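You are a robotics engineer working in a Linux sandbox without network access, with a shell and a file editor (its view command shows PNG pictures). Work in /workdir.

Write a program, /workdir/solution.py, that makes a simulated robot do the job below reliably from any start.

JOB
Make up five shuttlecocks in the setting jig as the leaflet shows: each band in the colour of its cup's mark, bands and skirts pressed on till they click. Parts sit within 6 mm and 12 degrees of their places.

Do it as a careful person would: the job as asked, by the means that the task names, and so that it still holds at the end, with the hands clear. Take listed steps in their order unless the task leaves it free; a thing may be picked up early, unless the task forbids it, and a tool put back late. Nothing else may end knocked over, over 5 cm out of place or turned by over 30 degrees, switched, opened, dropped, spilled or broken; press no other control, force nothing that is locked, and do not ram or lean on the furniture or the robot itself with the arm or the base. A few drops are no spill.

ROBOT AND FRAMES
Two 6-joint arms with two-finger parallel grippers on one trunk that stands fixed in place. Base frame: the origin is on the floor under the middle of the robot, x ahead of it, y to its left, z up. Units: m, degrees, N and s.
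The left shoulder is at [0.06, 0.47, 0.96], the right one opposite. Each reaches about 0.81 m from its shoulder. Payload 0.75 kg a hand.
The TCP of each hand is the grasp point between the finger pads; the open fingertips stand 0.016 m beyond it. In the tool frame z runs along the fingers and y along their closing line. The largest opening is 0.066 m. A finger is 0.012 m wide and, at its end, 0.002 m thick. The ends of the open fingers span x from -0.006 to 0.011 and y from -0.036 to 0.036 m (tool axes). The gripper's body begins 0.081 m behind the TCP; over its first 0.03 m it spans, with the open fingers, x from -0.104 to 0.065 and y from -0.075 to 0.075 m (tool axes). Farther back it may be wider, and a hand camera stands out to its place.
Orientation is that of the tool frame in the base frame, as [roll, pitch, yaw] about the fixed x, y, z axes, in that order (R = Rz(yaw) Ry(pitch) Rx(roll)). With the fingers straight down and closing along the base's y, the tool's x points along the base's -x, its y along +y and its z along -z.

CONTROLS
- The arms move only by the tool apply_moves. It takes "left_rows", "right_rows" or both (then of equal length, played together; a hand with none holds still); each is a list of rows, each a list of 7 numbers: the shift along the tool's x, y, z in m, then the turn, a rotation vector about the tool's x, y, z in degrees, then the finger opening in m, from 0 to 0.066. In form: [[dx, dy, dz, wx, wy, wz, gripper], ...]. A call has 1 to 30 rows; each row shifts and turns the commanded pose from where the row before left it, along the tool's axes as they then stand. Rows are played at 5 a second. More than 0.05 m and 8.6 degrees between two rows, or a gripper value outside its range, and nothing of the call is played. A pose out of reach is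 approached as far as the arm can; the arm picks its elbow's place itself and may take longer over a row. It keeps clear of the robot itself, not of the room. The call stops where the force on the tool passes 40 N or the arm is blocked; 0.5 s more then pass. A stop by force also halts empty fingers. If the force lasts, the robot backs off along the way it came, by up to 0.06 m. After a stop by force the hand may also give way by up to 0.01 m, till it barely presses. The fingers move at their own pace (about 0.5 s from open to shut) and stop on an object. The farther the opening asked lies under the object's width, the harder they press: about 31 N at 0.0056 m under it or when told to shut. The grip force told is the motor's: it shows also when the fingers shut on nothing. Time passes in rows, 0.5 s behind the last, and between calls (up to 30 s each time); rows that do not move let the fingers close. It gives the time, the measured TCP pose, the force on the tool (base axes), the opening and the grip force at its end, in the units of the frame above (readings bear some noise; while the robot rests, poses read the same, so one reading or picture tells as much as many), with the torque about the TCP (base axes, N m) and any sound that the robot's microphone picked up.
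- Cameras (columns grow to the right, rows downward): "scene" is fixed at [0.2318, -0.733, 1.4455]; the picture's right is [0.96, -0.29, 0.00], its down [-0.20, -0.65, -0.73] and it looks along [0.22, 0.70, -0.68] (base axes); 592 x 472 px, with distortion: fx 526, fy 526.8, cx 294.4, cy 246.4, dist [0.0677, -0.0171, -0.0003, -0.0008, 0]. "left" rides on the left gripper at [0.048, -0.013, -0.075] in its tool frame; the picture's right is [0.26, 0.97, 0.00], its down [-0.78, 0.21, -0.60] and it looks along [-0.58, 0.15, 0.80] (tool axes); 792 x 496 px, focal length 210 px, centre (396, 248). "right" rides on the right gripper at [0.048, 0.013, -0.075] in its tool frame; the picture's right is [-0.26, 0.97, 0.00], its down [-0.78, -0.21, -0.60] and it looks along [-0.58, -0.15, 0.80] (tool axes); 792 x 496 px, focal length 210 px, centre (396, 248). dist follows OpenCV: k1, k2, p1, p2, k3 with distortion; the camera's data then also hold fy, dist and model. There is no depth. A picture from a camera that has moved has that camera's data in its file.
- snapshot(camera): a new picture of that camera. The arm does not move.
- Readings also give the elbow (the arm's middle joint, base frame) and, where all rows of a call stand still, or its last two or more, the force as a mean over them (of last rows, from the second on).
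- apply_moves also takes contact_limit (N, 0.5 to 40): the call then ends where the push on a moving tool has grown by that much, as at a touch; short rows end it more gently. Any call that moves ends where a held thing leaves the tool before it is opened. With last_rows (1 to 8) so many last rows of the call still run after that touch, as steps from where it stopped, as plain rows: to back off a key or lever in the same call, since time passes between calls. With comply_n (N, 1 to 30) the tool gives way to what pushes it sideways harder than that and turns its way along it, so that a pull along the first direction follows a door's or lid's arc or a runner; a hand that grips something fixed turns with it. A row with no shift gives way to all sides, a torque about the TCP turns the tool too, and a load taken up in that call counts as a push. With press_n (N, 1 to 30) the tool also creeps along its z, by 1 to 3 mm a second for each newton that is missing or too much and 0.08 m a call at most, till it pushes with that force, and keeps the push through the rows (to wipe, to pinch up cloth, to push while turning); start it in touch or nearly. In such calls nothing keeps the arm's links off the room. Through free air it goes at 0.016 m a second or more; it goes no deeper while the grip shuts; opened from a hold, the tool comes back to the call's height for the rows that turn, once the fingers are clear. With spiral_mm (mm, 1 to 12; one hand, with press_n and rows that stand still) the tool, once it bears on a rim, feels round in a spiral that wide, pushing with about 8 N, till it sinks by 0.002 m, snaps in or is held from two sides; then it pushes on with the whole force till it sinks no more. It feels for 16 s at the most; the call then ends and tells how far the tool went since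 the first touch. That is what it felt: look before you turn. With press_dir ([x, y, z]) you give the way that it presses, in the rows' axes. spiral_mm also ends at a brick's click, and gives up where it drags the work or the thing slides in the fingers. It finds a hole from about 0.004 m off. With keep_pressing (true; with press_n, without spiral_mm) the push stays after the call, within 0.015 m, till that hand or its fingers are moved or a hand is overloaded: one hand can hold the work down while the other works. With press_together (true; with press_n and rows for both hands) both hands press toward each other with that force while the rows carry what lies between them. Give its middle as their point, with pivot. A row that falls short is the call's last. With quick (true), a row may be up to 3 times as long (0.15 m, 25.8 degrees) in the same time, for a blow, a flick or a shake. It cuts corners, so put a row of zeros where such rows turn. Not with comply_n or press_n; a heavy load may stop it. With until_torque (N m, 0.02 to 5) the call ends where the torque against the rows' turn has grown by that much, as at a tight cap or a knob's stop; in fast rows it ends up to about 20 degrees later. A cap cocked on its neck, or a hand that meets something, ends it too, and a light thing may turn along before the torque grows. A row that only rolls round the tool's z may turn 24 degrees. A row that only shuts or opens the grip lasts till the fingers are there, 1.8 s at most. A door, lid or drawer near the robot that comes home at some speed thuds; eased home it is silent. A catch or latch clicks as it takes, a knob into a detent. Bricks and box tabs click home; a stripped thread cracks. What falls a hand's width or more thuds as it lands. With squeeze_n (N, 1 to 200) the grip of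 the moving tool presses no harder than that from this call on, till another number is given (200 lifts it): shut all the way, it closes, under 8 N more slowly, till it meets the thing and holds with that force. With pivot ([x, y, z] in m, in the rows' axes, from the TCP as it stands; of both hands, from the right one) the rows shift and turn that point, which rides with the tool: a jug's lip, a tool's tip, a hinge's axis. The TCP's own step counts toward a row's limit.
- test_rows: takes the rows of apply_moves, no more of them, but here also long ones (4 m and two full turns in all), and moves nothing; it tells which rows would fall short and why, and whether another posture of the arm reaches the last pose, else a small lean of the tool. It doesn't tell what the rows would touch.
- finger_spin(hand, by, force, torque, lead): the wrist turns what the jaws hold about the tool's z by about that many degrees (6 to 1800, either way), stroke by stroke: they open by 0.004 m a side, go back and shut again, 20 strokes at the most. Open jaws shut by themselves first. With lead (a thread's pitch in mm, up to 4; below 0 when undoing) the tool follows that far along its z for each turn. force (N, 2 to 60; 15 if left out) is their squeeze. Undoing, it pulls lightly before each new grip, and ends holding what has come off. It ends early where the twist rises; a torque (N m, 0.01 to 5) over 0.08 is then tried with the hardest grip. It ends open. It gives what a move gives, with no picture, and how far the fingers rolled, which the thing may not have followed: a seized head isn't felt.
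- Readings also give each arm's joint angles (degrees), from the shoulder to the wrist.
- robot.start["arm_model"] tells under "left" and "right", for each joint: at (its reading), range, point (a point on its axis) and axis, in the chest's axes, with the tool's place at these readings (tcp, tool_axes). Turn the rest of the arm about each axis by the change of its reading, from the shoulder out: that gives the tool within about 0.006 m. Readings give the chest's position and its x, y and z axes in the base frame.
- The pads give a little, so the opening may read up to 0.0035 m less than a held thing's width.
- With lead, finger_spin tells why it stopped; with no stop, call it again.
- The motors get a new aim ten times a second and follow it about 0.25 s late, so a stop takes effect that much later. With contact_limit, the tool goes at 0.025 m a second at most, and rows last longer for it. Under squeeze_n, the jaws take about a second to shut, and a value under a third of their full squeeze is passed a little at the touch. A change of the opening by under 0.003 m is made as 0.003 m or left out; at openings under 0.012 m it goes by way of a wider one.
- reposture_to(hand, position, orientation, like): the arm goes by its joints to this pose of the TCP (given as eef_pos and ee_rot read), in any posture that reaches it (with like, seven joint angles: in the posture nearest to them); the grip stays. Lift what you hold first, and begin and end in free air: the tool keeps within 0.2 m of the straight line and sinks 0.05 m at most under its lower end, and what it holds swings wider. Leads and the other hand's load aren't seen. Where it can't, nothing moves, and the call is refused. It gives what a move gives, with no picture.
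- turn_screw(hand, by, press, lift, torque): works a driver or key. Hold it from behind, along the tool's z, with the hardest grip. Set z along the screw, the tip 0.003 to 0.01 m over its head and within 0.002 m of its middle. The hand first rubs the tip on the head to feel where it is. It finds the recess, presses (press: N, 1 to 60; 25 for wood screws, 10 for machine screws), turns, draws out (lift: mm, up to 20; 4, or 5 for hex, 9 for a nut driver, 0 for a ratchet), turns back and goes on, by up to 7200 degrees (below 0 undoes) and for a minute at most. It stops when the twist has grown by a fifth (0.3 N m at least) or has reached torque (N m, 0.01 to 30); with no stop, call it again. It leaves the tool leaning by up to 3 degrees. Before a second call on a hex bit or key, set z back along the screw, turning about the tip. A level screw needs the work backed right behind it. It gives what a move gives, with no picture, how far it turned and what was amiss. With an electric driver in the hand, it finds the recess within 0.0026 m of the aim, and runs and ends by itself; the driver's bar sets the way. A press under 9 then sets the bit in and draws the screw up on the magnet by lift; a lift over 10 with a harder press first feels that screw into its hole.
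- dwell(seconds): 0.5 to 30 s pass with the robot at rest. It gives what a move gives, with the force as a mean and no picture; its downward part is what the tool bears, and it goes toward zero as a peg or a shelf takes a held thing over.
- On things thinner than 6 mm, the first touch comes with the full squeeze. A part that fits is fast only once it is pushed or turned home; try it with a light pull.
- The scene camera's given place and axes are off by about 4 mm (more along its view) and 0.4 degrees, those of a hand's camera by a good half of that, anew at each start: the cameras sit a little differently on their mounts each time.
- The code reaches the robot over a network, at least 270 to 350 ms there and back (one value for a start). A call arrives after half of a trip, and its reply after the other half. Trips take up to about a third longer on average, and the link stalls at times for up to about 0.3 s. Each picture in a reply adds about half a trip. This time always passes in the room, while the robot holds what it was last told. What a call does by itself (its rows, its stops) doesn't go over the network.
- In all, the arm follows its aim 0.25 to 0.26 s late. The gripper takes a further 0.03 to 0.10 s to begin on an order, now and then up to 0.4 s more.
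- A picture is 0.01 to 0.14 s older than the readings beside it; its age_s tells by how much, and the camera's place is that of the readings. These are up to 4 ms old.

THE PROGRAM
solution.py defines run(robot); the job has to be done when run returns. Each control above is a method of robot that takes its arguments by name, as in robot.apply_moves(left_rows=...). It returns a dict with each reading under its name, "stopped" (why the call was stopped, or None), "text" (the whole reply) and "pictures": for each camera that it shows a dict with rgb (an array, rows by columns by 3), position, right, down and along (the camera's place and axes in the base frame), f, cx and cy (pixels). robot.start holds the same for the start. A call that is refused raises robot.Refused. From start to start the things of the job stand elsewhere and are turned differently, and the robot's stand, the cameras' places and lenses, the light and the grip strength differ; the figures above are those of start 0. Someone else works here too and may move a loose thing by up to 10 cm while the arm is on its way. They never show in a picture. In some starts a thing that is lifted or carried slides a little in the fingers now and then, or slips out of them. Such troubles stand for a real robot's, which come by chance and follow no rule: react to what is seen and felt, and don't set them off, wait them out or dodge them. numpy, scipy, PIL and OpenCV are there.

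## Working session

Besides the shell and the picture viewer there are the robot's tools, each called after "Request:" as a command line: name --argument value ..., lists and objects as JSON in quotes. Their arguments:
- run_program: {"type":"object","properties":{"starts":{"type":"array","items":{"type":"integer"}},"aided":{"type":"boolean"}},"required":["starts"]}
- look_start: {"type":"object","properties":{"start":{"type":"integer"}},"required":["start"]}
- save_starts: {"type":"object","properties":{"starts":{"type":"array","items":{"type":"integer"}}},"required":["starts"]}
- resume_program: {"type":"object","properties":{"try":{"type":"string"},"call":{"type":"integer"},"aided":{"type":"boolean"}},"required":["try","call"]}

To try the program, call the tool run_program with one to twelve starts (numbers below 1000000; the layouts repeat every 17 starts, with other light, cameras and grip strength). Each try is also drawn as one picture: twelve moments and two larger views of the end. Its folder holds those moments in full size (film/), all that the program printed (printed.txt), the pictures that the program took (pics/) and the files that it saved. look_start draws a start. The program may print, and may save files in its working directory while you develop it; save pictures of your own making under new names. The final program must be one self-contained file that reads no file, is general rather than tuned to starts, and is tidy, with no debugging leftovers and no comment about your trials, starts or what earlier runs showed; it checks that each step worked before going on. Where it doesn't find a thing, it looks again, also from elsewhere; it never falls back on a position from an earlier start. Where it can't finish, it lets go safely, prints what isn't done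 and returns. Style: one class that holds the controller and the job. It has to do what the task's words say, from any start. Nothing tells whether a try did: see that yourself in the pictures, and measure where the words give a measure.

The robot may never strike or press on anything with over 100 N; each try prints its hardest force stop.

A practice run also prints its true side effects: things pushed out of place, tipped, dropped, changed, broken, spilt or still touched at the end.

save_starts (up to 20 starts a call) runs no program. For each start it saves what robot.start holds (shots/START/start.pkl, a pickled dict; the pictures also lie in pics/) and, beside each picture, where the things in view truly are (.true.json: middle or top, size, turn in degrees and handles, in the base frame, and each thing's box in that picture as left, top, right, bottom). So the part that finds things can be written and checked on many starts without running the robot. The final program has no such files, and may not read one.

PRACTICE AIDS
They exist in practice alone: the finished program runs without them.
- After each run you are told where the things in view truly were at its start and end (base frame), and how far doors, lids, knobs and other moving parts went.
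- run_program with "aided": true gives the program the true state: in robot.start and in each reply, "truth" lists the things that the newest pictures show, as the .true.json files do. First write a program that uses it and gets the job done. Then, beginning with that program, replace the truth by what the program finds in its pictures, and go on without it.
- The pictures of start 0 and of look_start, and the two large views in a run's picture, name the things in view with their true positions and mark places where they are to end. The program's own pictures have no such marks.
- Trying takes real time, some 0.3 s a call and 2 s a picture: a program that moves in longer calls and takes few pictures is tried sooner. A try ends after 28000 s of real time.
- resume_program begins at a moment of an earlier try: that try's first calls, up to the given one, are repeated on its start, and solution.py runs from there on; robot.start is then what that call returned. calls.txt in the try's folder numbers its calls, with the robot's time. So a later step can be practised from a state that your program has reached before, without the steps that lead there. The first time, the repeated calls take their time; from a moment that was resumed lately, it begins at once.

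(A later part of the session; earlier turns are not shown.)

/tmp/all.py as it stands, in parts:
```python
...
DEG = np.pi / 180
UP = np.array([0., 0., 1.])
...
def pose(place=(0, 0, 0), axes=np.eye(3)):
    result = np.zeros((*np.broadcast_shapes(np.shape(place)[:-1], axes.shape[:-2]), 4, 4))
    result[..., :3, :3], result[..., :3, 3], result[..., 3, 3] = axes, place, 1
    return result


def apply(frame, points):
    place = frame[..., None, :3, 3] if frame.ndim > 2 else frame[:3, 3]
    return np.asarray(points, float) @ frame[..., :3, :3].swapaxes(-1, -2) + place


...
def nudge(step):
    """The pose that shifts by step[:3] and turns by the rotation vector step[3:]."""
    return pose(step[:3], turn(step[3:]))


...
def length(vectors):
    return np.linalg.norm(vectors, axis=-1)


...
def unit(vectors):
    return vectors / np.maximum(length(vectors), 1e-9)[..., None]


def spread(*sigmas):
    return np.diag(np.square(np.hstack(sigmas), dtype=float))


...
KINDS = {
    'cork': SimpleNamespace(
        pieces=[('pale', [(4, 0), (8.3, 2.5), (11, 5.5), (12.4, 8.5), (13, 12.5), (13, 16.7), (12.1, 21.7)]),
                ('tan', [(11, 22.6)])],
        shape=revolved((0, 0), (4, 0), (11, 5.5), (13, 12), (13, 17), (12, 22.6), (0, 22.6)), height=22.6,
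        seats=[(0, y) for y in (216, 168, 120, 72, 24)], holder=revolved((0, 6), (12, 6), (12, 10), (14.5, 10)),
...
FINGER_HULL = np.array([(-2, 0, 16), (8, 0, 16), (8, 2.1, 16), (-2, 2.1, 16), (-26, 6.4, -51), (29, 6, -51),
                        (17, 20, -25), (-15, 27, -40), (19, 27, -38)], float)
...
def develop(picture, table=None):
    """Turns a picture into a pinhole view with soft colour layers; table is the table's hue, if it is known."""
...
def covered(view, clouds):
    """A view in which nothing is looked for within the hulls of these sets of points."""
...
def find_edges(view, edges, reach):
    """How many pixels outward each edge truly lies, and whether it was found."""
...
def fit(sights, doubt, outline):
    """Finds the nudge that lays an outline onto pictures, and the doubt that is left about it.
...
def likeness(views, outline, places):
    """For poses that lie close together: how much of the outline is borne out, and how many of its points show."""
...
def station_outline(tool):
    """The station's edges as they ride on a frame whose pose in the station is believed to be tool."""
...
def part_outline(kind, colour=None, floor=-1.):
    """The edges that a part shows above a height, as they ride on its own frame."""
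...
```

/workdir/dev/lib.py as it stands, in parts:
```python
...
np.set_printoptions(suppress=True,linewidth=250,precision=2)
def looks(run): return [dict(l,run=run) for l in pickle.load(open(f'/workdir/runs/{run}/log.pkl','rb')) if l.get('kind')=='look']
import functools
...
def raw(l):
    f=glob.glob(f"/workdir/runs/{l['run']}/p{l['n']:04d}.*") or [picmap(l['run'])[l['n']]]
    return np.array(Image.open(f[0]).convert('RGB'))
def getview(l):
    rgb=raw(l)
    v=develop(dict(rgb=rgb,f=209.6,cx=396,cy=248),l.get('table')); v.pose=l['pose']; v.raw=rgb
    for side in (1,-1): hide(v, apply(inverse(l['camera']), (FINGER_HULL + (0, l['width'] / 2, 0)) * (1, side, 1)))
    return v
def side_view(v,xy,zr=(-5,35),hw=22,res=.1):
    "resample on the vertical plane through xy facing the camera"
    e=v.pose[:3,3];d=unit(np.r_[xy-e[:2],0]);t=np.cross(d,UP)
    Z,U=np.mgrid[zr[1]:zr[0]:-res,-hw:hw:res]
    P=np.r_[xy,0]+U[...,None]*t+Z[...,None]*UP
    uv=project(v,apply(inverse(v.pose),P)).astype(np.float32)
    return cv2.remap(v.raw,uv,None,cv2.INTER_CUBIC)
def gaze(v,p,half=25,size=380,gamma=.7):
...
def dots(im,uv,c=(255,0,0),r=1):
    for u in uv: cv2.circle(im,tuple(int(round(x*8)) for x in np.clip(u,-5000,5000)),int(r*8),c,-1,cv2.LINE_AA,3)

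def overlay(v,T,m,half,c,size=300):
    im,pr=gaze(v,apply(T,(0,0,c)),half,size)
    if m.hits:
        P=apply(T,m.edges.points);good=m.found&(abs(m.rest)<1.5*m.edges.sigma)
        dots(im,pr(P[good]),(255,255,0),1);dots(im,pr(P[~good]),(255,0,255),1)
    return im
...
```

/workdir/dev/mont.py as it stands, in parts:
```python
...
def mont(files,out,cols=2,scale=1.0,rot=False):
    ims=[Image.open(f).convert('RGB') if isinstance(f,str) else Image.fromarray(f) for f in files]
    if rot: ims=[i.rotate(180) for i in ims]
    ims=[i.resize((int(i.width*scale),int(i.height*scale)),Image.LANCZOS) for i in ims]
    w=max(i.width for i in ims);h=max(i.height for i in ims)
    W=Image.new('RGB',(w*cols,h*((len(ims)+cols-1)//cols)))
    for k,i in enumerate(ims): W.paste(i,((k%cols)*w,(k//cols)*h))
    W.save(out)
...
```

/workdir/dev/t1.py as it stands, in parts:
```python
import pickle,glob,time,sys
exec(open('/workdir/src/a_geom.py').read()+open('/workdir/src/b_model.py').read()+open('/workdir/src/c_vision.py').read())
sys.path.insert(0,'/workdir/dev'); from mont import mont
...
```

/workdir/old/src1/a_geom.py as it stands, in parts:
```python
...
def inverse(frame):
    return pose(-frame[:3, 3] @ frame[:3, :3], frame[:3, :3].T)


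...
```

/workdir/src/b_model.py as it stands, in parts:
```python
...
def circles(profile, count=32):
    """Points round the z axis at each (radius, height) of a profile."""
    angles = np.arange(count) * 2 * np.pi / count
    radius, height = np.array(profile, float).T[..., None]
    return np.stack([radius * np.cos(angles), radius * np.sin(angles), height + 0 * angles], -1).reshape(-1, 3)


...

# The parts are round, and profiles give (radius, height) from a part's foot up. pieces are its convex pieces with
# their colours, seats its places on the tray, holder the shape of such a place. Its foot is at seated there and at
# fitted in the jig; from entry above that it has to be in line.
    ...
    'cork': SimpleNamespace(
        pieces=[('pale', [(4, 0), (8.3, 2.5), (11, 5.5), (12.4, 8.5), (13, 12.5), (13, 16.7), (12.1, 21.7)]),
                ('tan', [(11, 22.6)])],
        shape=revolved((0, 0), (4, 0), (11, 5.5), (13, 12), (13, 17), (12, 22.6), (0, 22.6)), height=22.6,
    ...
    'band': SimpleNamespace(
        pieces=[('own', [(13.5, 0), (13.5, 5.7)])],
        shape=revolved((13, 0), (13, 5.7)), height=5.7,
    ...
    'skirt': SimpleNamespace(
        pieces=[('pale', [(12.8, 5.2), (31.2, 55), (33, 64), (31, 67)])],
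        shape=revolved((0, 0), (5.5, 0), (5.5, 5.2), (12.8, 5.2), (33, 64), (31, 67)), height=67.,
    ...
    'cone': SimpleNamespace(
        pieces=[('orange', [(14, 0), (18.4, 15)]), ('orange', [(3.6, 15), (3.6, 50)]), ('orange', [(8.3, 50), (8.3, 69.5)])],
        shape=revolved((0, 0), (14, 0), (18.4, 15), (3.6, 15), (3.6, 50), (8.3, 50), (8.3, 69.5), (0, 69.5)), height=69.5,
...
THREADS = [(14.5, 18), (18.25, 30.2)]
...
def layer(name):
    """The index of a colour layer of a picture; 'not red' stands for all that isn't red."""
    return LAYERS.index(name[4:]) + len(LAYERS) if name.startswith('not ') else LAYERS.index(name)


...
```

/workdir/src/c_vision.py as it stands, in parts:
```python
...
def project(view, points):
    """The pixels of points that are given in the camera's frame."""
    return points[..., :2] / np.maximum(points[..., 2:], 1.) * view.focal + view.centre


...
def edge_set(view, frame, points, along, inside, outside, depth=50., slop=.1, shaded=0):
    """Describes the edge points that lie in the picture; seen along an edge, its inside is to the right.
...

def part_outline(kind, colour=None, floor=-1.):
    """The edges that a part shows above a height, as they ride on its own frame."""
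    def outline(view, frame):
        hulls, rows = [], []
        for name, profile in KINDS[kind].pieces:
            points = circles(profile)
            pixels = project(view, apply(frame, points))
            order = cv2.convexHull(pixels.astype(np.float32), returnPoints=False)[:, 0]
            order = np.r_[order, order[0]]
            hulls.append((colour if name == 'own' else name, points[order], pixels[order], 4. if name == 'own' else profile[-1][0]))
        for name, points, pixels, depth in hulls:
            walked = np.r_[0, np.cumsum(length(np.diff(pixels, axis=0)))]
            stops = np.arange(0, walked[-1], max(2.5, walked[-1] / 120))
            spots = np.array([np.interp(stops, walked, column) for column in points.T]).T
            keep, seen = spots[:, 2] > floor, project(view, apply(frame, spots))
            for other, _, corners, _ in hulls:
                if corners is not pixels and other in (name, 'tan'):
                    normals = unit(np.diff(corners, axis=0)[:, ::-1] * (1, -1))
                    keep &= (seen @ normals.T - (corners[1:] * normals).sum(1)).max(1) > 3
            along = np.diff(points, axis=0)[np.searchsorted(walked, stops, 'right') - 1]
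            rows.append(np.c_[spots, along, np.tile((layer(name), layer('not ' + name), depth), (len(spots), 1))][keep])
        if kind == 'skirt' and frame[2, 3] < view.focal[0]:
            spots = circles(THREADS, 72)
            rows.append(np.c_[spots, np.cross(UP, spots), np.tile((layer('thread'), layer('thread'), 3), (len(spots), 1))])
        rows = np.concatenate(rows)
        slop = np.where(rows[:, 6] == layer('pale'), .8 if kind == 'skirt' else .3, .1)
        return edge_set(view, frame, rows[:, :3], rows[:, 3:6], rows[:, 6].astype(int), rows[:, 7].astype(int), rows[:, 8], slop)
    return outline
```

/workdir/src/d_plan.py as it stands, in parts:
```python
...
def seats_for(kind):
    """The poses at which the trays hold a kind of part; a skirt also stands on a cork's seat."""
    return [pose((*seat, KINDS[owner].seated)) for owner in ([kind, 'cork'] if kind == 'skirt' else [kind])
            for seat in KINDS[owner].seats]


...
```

```bash
cd /workdir/dev && python - <<'E'
s=open('lib.py').read()
a=s.index('def getview'); b=s.index('def side_view')
s=s[:a]+'''def getview(l):
    rgb=raw(l)
    v=develop(dict(l.get('pic') or dict(f=209.6,cx=396,cy=248),rgb=rgb),l.get('table')); v.pose=l['pose']; v.raw=rgb; v.n=l['n']
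    if l['kind']=='scene':
        m=fit([(v,np.eye(4))],spread([4,4,7],[.5*DEG]*3),station_outline(v.pose)); v.pose=v.pose@inverse(nudge(m.step)); v.raw=v.rgb.astype(np.uint8); return v
    T=v.pose@inverse(l['camera'])
    return covered(v,[apply(T,(FINGER_HULL + (0, l['width'] / 2, 0)) * (1, side, 1)) for side in (1,-1)])
'''+s[b:]
s=s.replace("if l.get('kind')=='look']","if l.get('kind') in ('look','scene')]")
a=s.index('def overlay'); b=s.index('ORG=')
s=s[:a]+'''def overlay(v,T,kind,colour=None,size=260,text=''):
    im,pr=gaze(v,apply(T,(0,0,KINDS[kind].height/2)),22 if kind in('cork','band') else 50,size)
    e=part_outline(kind,colour)(v,inverse(v.pose)@T)
    if len(e.pixels)>4:
        off,found=find_edges(v,e,2);P=apply(T,e.points);good=found&(abs(off)<1.5*e.sigma)
        dots(im,pr(P[good]),(255,255,0),.8);dots(im,pr(P[~good]),(255,0,255),.8)
    cv2.putText(im,text,(3,13),0,.42,(255,255,0)); return im
'''+s[b:]
open('lib.py','w').write(s)
E
cat ../runs/014_start7/log.txt; grep -h leaflet ../runs/014*/log.txt; python - <<'E'
from lib import *
L=looks('014_start7');ims=[np.ascontiguousarray((255*(raw(l)/255)**.7).astype(np.uint8)[:400,96:696][::-1,::-1]) for l in L if l['kind']=='look'][2:]
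mont(ims,'../pics/a.png',3,.95)
mont(sorted(glob.glob('../runs/014*/ground.png')),'../pics/b.png',3,.6)
E
```

```text
[8] look l first innov [ 4.6 -6.3 -2.4] [2.1 0.2 0. ] 179 0.55
[9] look r first innov [-2.6 -3.2 -4.4] [-6.3  0.6  6.4] 102 0.52
[9] station [432.  44. 740.]
[10] go l at [-53.7 353.7 227.7] err [ 0.5 -0.3 -0.4] top 228 w 65.9
[12] go r at [ -48.8 -455.1  225.8] err [ 0.8  0.2 -0.7] top 226 w 65.9
[14] leaflet [340. -22.] 12.0
[15] go l at [ 57.7 374.5 189.4] err [1.3 0.6 1.6] top 227 w 65.9
[16] look l survey innov [ 3.6 -3.7  1.2] [ 0.2 -0.1  0.2] 253 0.62
[17] go l at [ 35.7 218.6 238.4] err [-0.4  0.2 -0. ] top 238 w 65.9
[18] look l survey innov [-0.3  0.  -0. ] [-0.  0. -0.] 310 0.68
[19] go l at [-12.9 186.5 128.2] err [-0.4  0.6 -0.2] top 238 w 65.9
[20] look l survey innov [-0.3  0.4 -0.5] [0.  0.1 0.1] 227 0.55
[21] go l at [-25.5  91.5 126.7] err [-0.1  0.6 -0.6] top 128 w 65.9
[22] look l survey innov [-0.1 -0.3 -0.2] [0.  0.1 0.1] 279 0.61
[23] go l at [-50.5 352.5 230.4] err [0.8 0.2 1.5] top 229 w 65.9
[25] go r at [ -27.4 -137.7  117.9] err [0.7 0.3 2.7] top 224 w 65.9
[26] look r survey innov [-0.3  0.5  0.6] [ 0.   0.1 -0.4] 223 0.64
[27] go r at [ -14.2 -245.5  115.4] err [-1.2  0.3 -0.9] top 118 w 65.9
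[28] look r survey innov [ 0.6 -0.   0.6] [-0.  -0.1  0. ] 115 0.37
[29] go r at [  17.8 -197.4  234.1] err [-1.  -0.  -2.1] top 236 w 65.9
[30] look r survey innov [ 0.6  0.7 -0.3] [ 0.1 -0.   0. ] 169 0.72
[31] go r at [  84.  -378.1  237.6] err [-0.7 -0.1  0.3] top 237 w 65.9
[32] look r survey innov [-0.4  0.1  0.5] [-0.1 -0.1 -0. ] 183 0.55
[33] go r at [  -9.  -398.   199.2] err [0.6 0.1 0.8] top 238 w 65.9
[34] look r survey innov [ 0.1  0.3 -0. ] [ 0.1 -0.   0. ] 53 0.21
[34] leaflet [340. -22.] 12.0
[14] leaflet [330. -36.] 4.0
[34] leaflet [330. -36.] 4.0
[14] leaflet [360.  48.] 12.0
[34] leaflet [360.  48.] 12.0
[14] leaflet [290. 132.] -8.0
[34] leaflet [290. 132.] -8.0
[14] leaflet [240. 132.] -4.0
[34] leaflet [240. 132.] -4.0
[14] leaflet [340. -22.] 12.0
[34] leaflet [340. -22.] 12.0
[14] leaflet [320. -36.] 16.0
[34] leaflet [320. -36.] 16.0
```

View /workdir/pics/a.png

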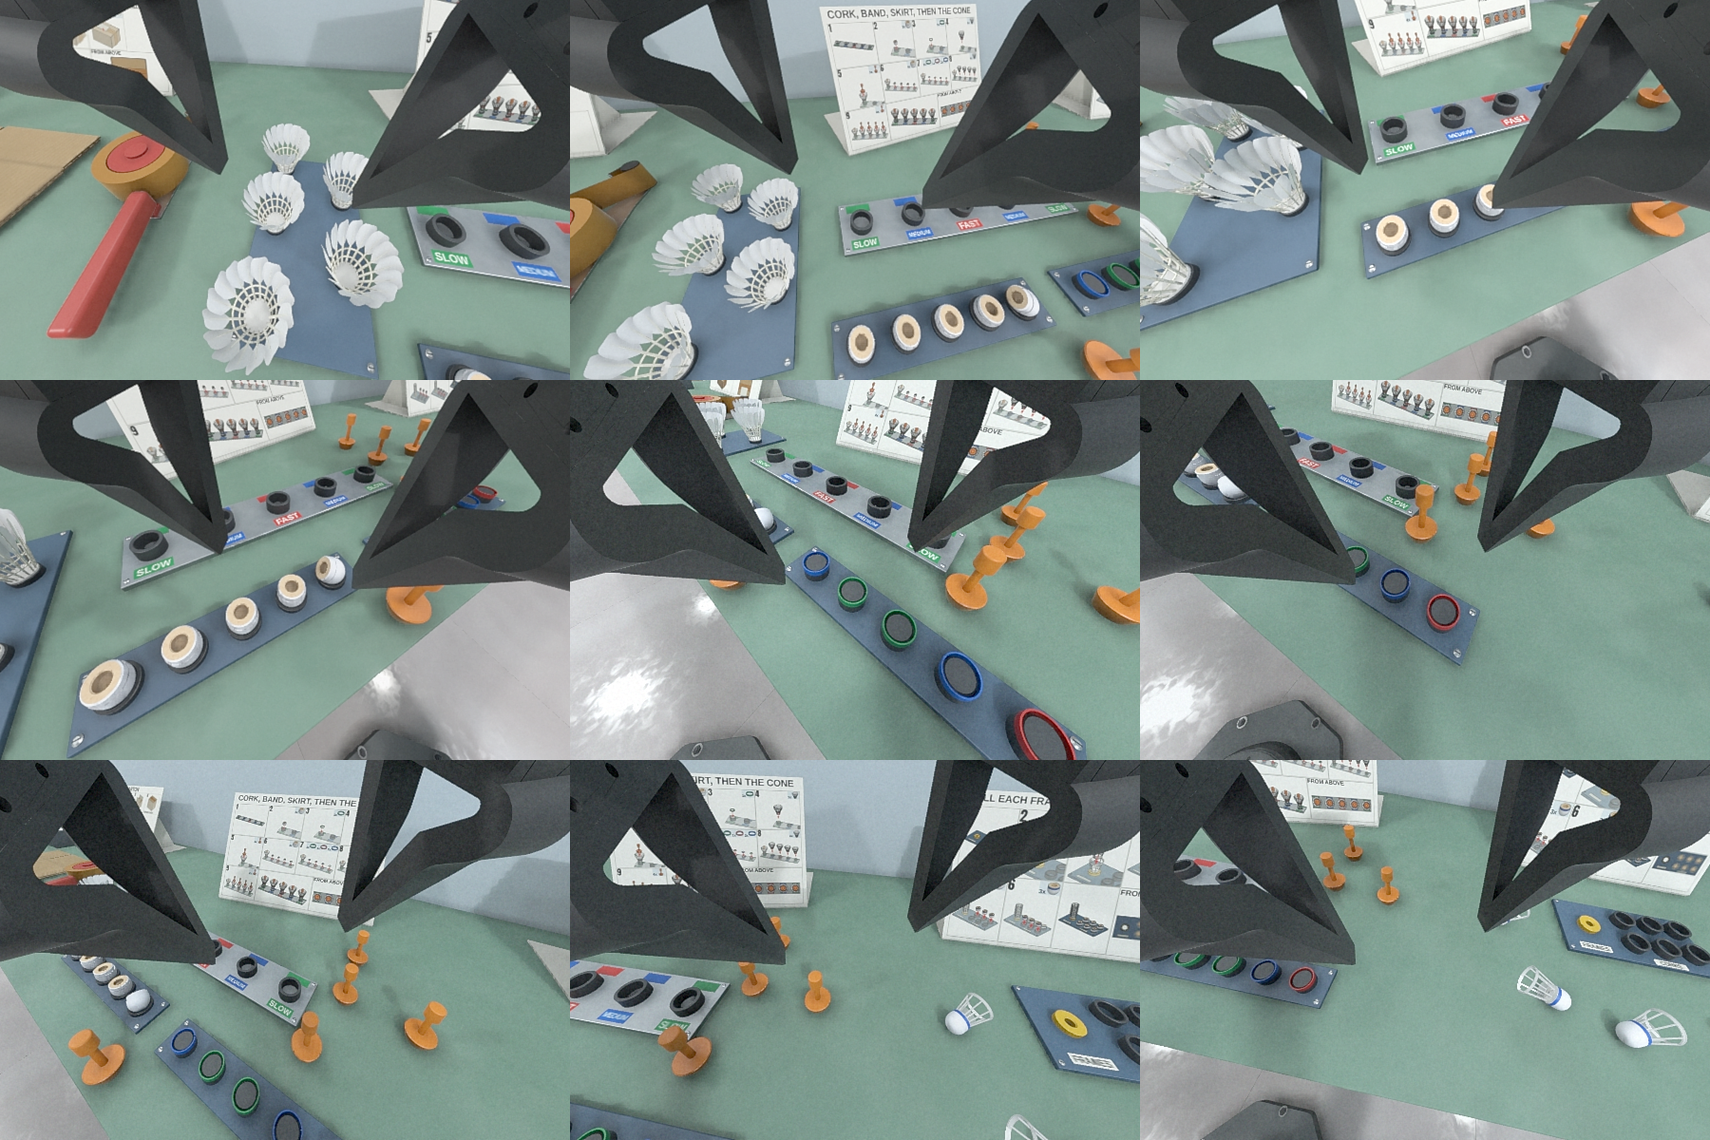

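View /workdir/pics/b.png

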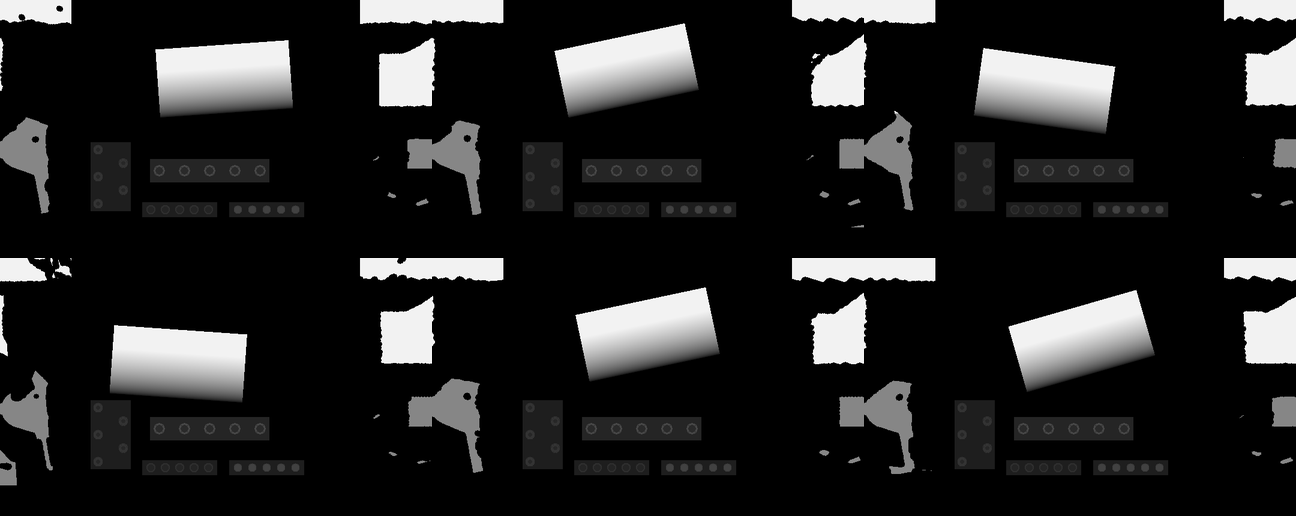

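```bash
cd /workdir/dev && cat > t5.py <<'E'
from lib import *
ims=[]
for run in ('014_start0','014_start8','014_start13','014_start15'):
    V=[getview(l) for l in looks(run)]
    for kind,i,col in (('cork',1,None),('band',1,'green'),('band',3,'blue'),('skirt',1,None)):
        T=seats_for(kind)[i]
        r=[likeness([v],part_outline(kind,col),T[None]) for v in V]
        print(run,kind,col,' '.join('%.2f/%d'%(a[0],b[0]) for a,b in r if b[0]>10))
        for k in np.argsort([-b[0] for a,b in r])[[0,2]]: ims.append(overlay(V[k],T,kind,col,215,'%.2f'%r[k][0][0]))
mont(ims,'../pics/a.png',8)
E
python t5.py
```

```text
014_start0 cork None 0.02/21 0.57/35 0.04/18 0.60/69 0.61/53 0.58/54 0.59/83 0.00/46 0.59/35
014_start0 band green 0.00/22 0.15/25 0.05/19 0.73/30 0.66/44 0.60/44 0.42/38
014_start0 band blue 0.00/25 0.54/32 0.03/21 0.60/18 0.87/67 0.67/43 0.18/35
014_start0 skirt None 0.10/42 0.65/79 0.32/32 0.40/39 0.62/57 0.70/76 0.39/65 0.25/115 0.30/45 0.00/72
014_start8 cork None 0.02/19 0.50/35 0.55/18 0.55/77 0.56/51 0.58/50 0.51/77 0.00/53 0.63/43
014_start8 band green 0.00/19 0.58/34 0.00/20 0.53/28 0.71/48 0.68/27 0.58/53
014_start8 band blue 0.00/21 0.81/51 0.00/21 0.12/26 0.00/21 0.84/66 0.58/45 0.44/45Traceback (most recent call last):
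  File "/workdir/dev/t5.py", line 7, in <module>
    r=[likeness([v],part_outline(kind,col),T[None]) for v in V]
       ~~~~~~~~^^^^^^^^^^^^^^^^^^^^^^^^^^^^^^^^^^^^
  File "/tmp/all.py", line 430, in likeness
    edges = outline(view, frames[len(frames) // 2])
  File "/tmp/all.py", line 482, in outline
    along = np.diff(points, axis=0)[np.searchsorted(walked, stops, 'right') - 1]
            ~~~~~~~~~~~~~~~~~~~~~~~^^^^^^^^^^^^^^^^^^^^^^^^^^^^^^^^^^^^^^^^^^^^^
IndexError: index 38 is out of bounds for axis 0 with size 38
```

View /workdir/pics/a.png

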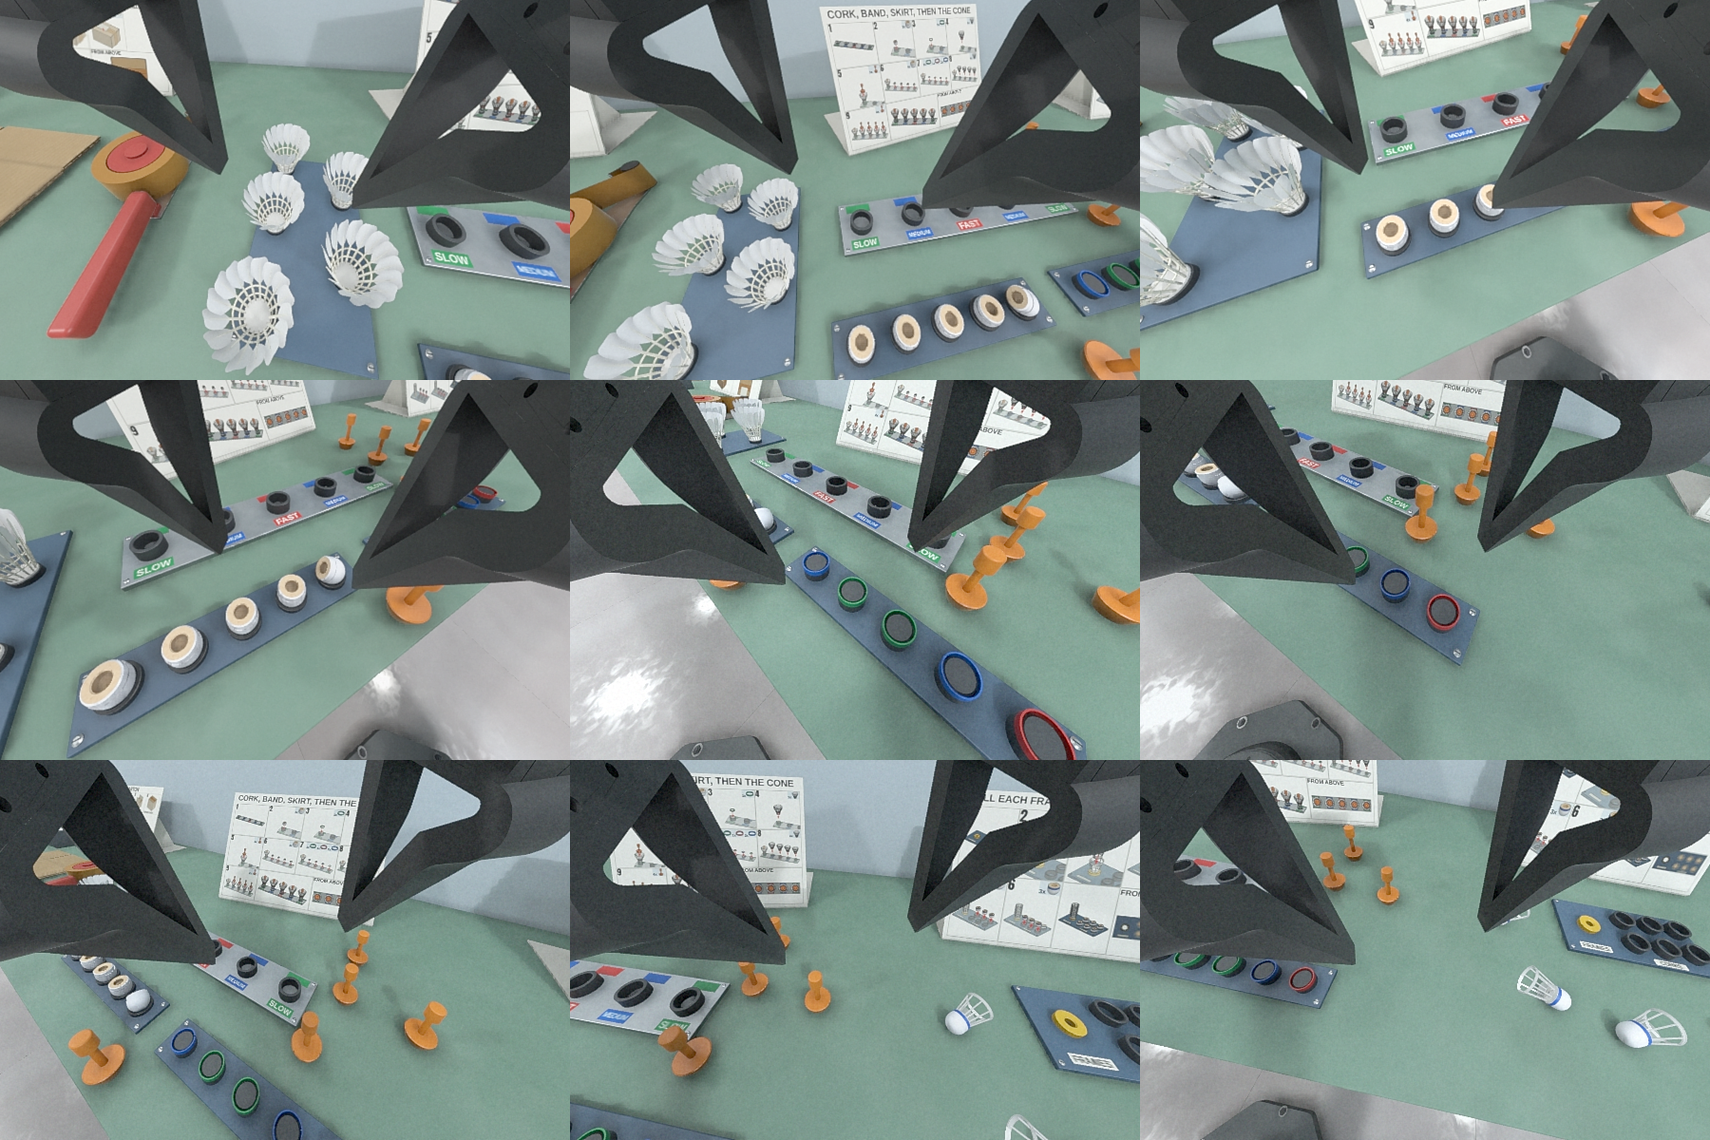

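```bash
cd /workdir && python - <<'E'
s=open('src/c_vision.py').read()
a=s.index('def part_outline')
s=s[:a]+'''def part_outline(kind, colour=None, floor=-1.):
    """The edges that a part shows above a height, as they ride on its own frame."""
    pieces = [(colour if name == 'own' else name, circles(profile), depth) for name, depth, profile in KINDS[kind].pieces]
    threads = circles(THREADS, 72)

    def outline(view, frame):
        hulls, rows, eye = [], [], inverse(frame)[:3, 3]
        for name, points, depth in pieces:
            if name != 'tan' or unit(eye - points.mean(0))[2] > .2:
                pixels = project(view, apply(frame, points))
                order = cv2.convexHull(pixels.astype(np.float32), returnPoints=False)[:, 0]
                order = np.r_[order, order[0]]
                hulls.append((name, points[order], pixels[order], depth))
        for name, points, pixels, depth in hulls:
            walked = np.r_[0, np.cumsum(length(np.diff(pixels, axis=0)) + 1e-6)]
            stops = np.linspace(0, walked[-1], int(np.clip(walked[-1] / 2.5, 4, 120)), endpoint=False)
            spots = np.transpose([np.interp(stops, walked, column) for column in points.T])
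            keep, seen = spots[:, 2] > floor, project(view, apply(frame, spots))
            for other, _, corners, _ in hulls:
                if corners is not pixels and other in (name, 'tan'):
                    normals = unit(np.diff(corners, axis=0)[:, ::-1] * (1, -1))
                    keep &= (seen @ normals.T - (corners[1:] * normals).sum(1)).max(1) > 3
            along = np.diff(points, axis=0)[np.searchsorted(walked, stops, 'right') - 1]
            rows.append(np.c_[spots, along, np.tile((layer(name), layer('not ' + name), depth), (len(spots), 1))][keep])
        if kind == 'skirt' and length(eye) < view.focal[0]:
            rows.append(np.c_[threads, np.cross(UP, threads), np.tile((layer('thread'), layer('thread'), 3), (len(threads), 1))])
        rows = np.concatenate(rows)
        slop = np.where(rows[:, 6] == layer('pale'), .8 if kind == 'skirt' else .3, .1)
        return edge_set(view, frame, rows[:, :3], rows[:, 3:6], rows[:, 6].astype(int), rows[:, 7].astype(int), rows[:, 8], slop)
    return outline
'''
open('src/c_vision.py','w').write(s)
s=open('src/b_model.py').read()
s=s.replace("('pale', [(4, 0)","('pale', 6, [(4, 0)").replace("('tan', [(11","('tan', 11, [(11").replace("('own', [","('own', 4, [").replace("('pale', [(12.8","('pale', 20, [(12.8")
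s=s.replace("[('orange', [(14, 0), (18.4, 15)]), ('orange', [(3.6, 15), (3.6, 50)]), ('orange', [(8.3, 50), (8.3, 69.5)])]","[('orange', 18, [(14, 0), (18.4, 15)]), ('orange', 4, [(3.6, 15), (3.6, 50)]),\n                ('orange', 8, [(8.3, 50), (8.3, 69.5)])]")
s=s.replace("pieces are its convex pieces with\n# their colours, seats","pieces are its convex pieces with\n# their colour and how far that goes inward, seats")
open('src/b_model.py','w').write(s)
E
cd dev; python t5.py
```

```text
014_start0 cork None 0.02/20 0.56/34 0.04/17 0.59/68 0.60/52 0.56/52 0.57/82 0.00/44 0.58/33
014_start0 band green 0.00/21 0.13/24 0.02/18 0.70/29 0.68/43 0.60/43 0.42/37
014_start0 band blue 0.00/24 0.55/31 0.05/20 0.60/18 0.86/66 0.65/42 0.19/34
014_start0 skirt None 0.10/41 0.65/78 0.32/31 0.40/38 0.61/56 0.71/75 0.39/64 0.31/34 0.30/44 0.00/71
014_start8 cork None 0.02/17 0.49/33 0.54/17 0.55/75 0.53/49 0.57/48 0.49/75 0.00/51 0.62/42
014_start8 band green 0.00/18 0.58/33 0.00/19 0.51/27 0.71/47 0.68/27 0.60/52
014_start8 band blue 0.00/20 0.81/50 0.01/20 0.09/25 0.00/19 0.83/66 0.60/44 0.45/44
014_start8 skirt None 0.10/39 0.44/57 0.38/28 0.39/40 0.58/45 0.68/74 0.45/104 0.44/39 0.47/57 0.00/78
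014_start13 cork None 0.02/20 0.58/33 0.37/12 0.55/18 0.43/19 0.58/51 0.60/52 0.56/72 0.57/21 0.47/15
014_start13 band green 0.16/11 0.08/19 0.01/19 0.63/37 0.00/21 0.75/42 0.61/39 0.67/23
014_start13 band blue 0.27/24 0.00/21 0.75/37 0.00/34 0.85/70 0.65/43 0.58/14 0.17/20
014_start13 skirt None 0.09/44 0.49/78 0.42/28 0.45/42 0.58/40 0.71/67 0.28/37 0.55/96 0.41/45 0.00/37 0.14/30 0.00/52
014_start15 cork None 0.00/24 0.55/35 0.61/19 0.55/73 0.60/49 0.62/47 0.60/75 0.00/47 0.65/41
014_start15 band green 0.00/24 0.53/34 0.11/18 0.54/22 0.36/11 0.68/46 0.62/20 0.57/52
014_start15 band blue 0.70/52 0.11/20 0.79/73 0.69/44 0.56/44
014_start15 skirt None 0.10/45 0.54/72 0.47/34 0.53/38 0.61/50 0.70/75 0.48/118 0.41/32 0.46/56 0.00/73
```

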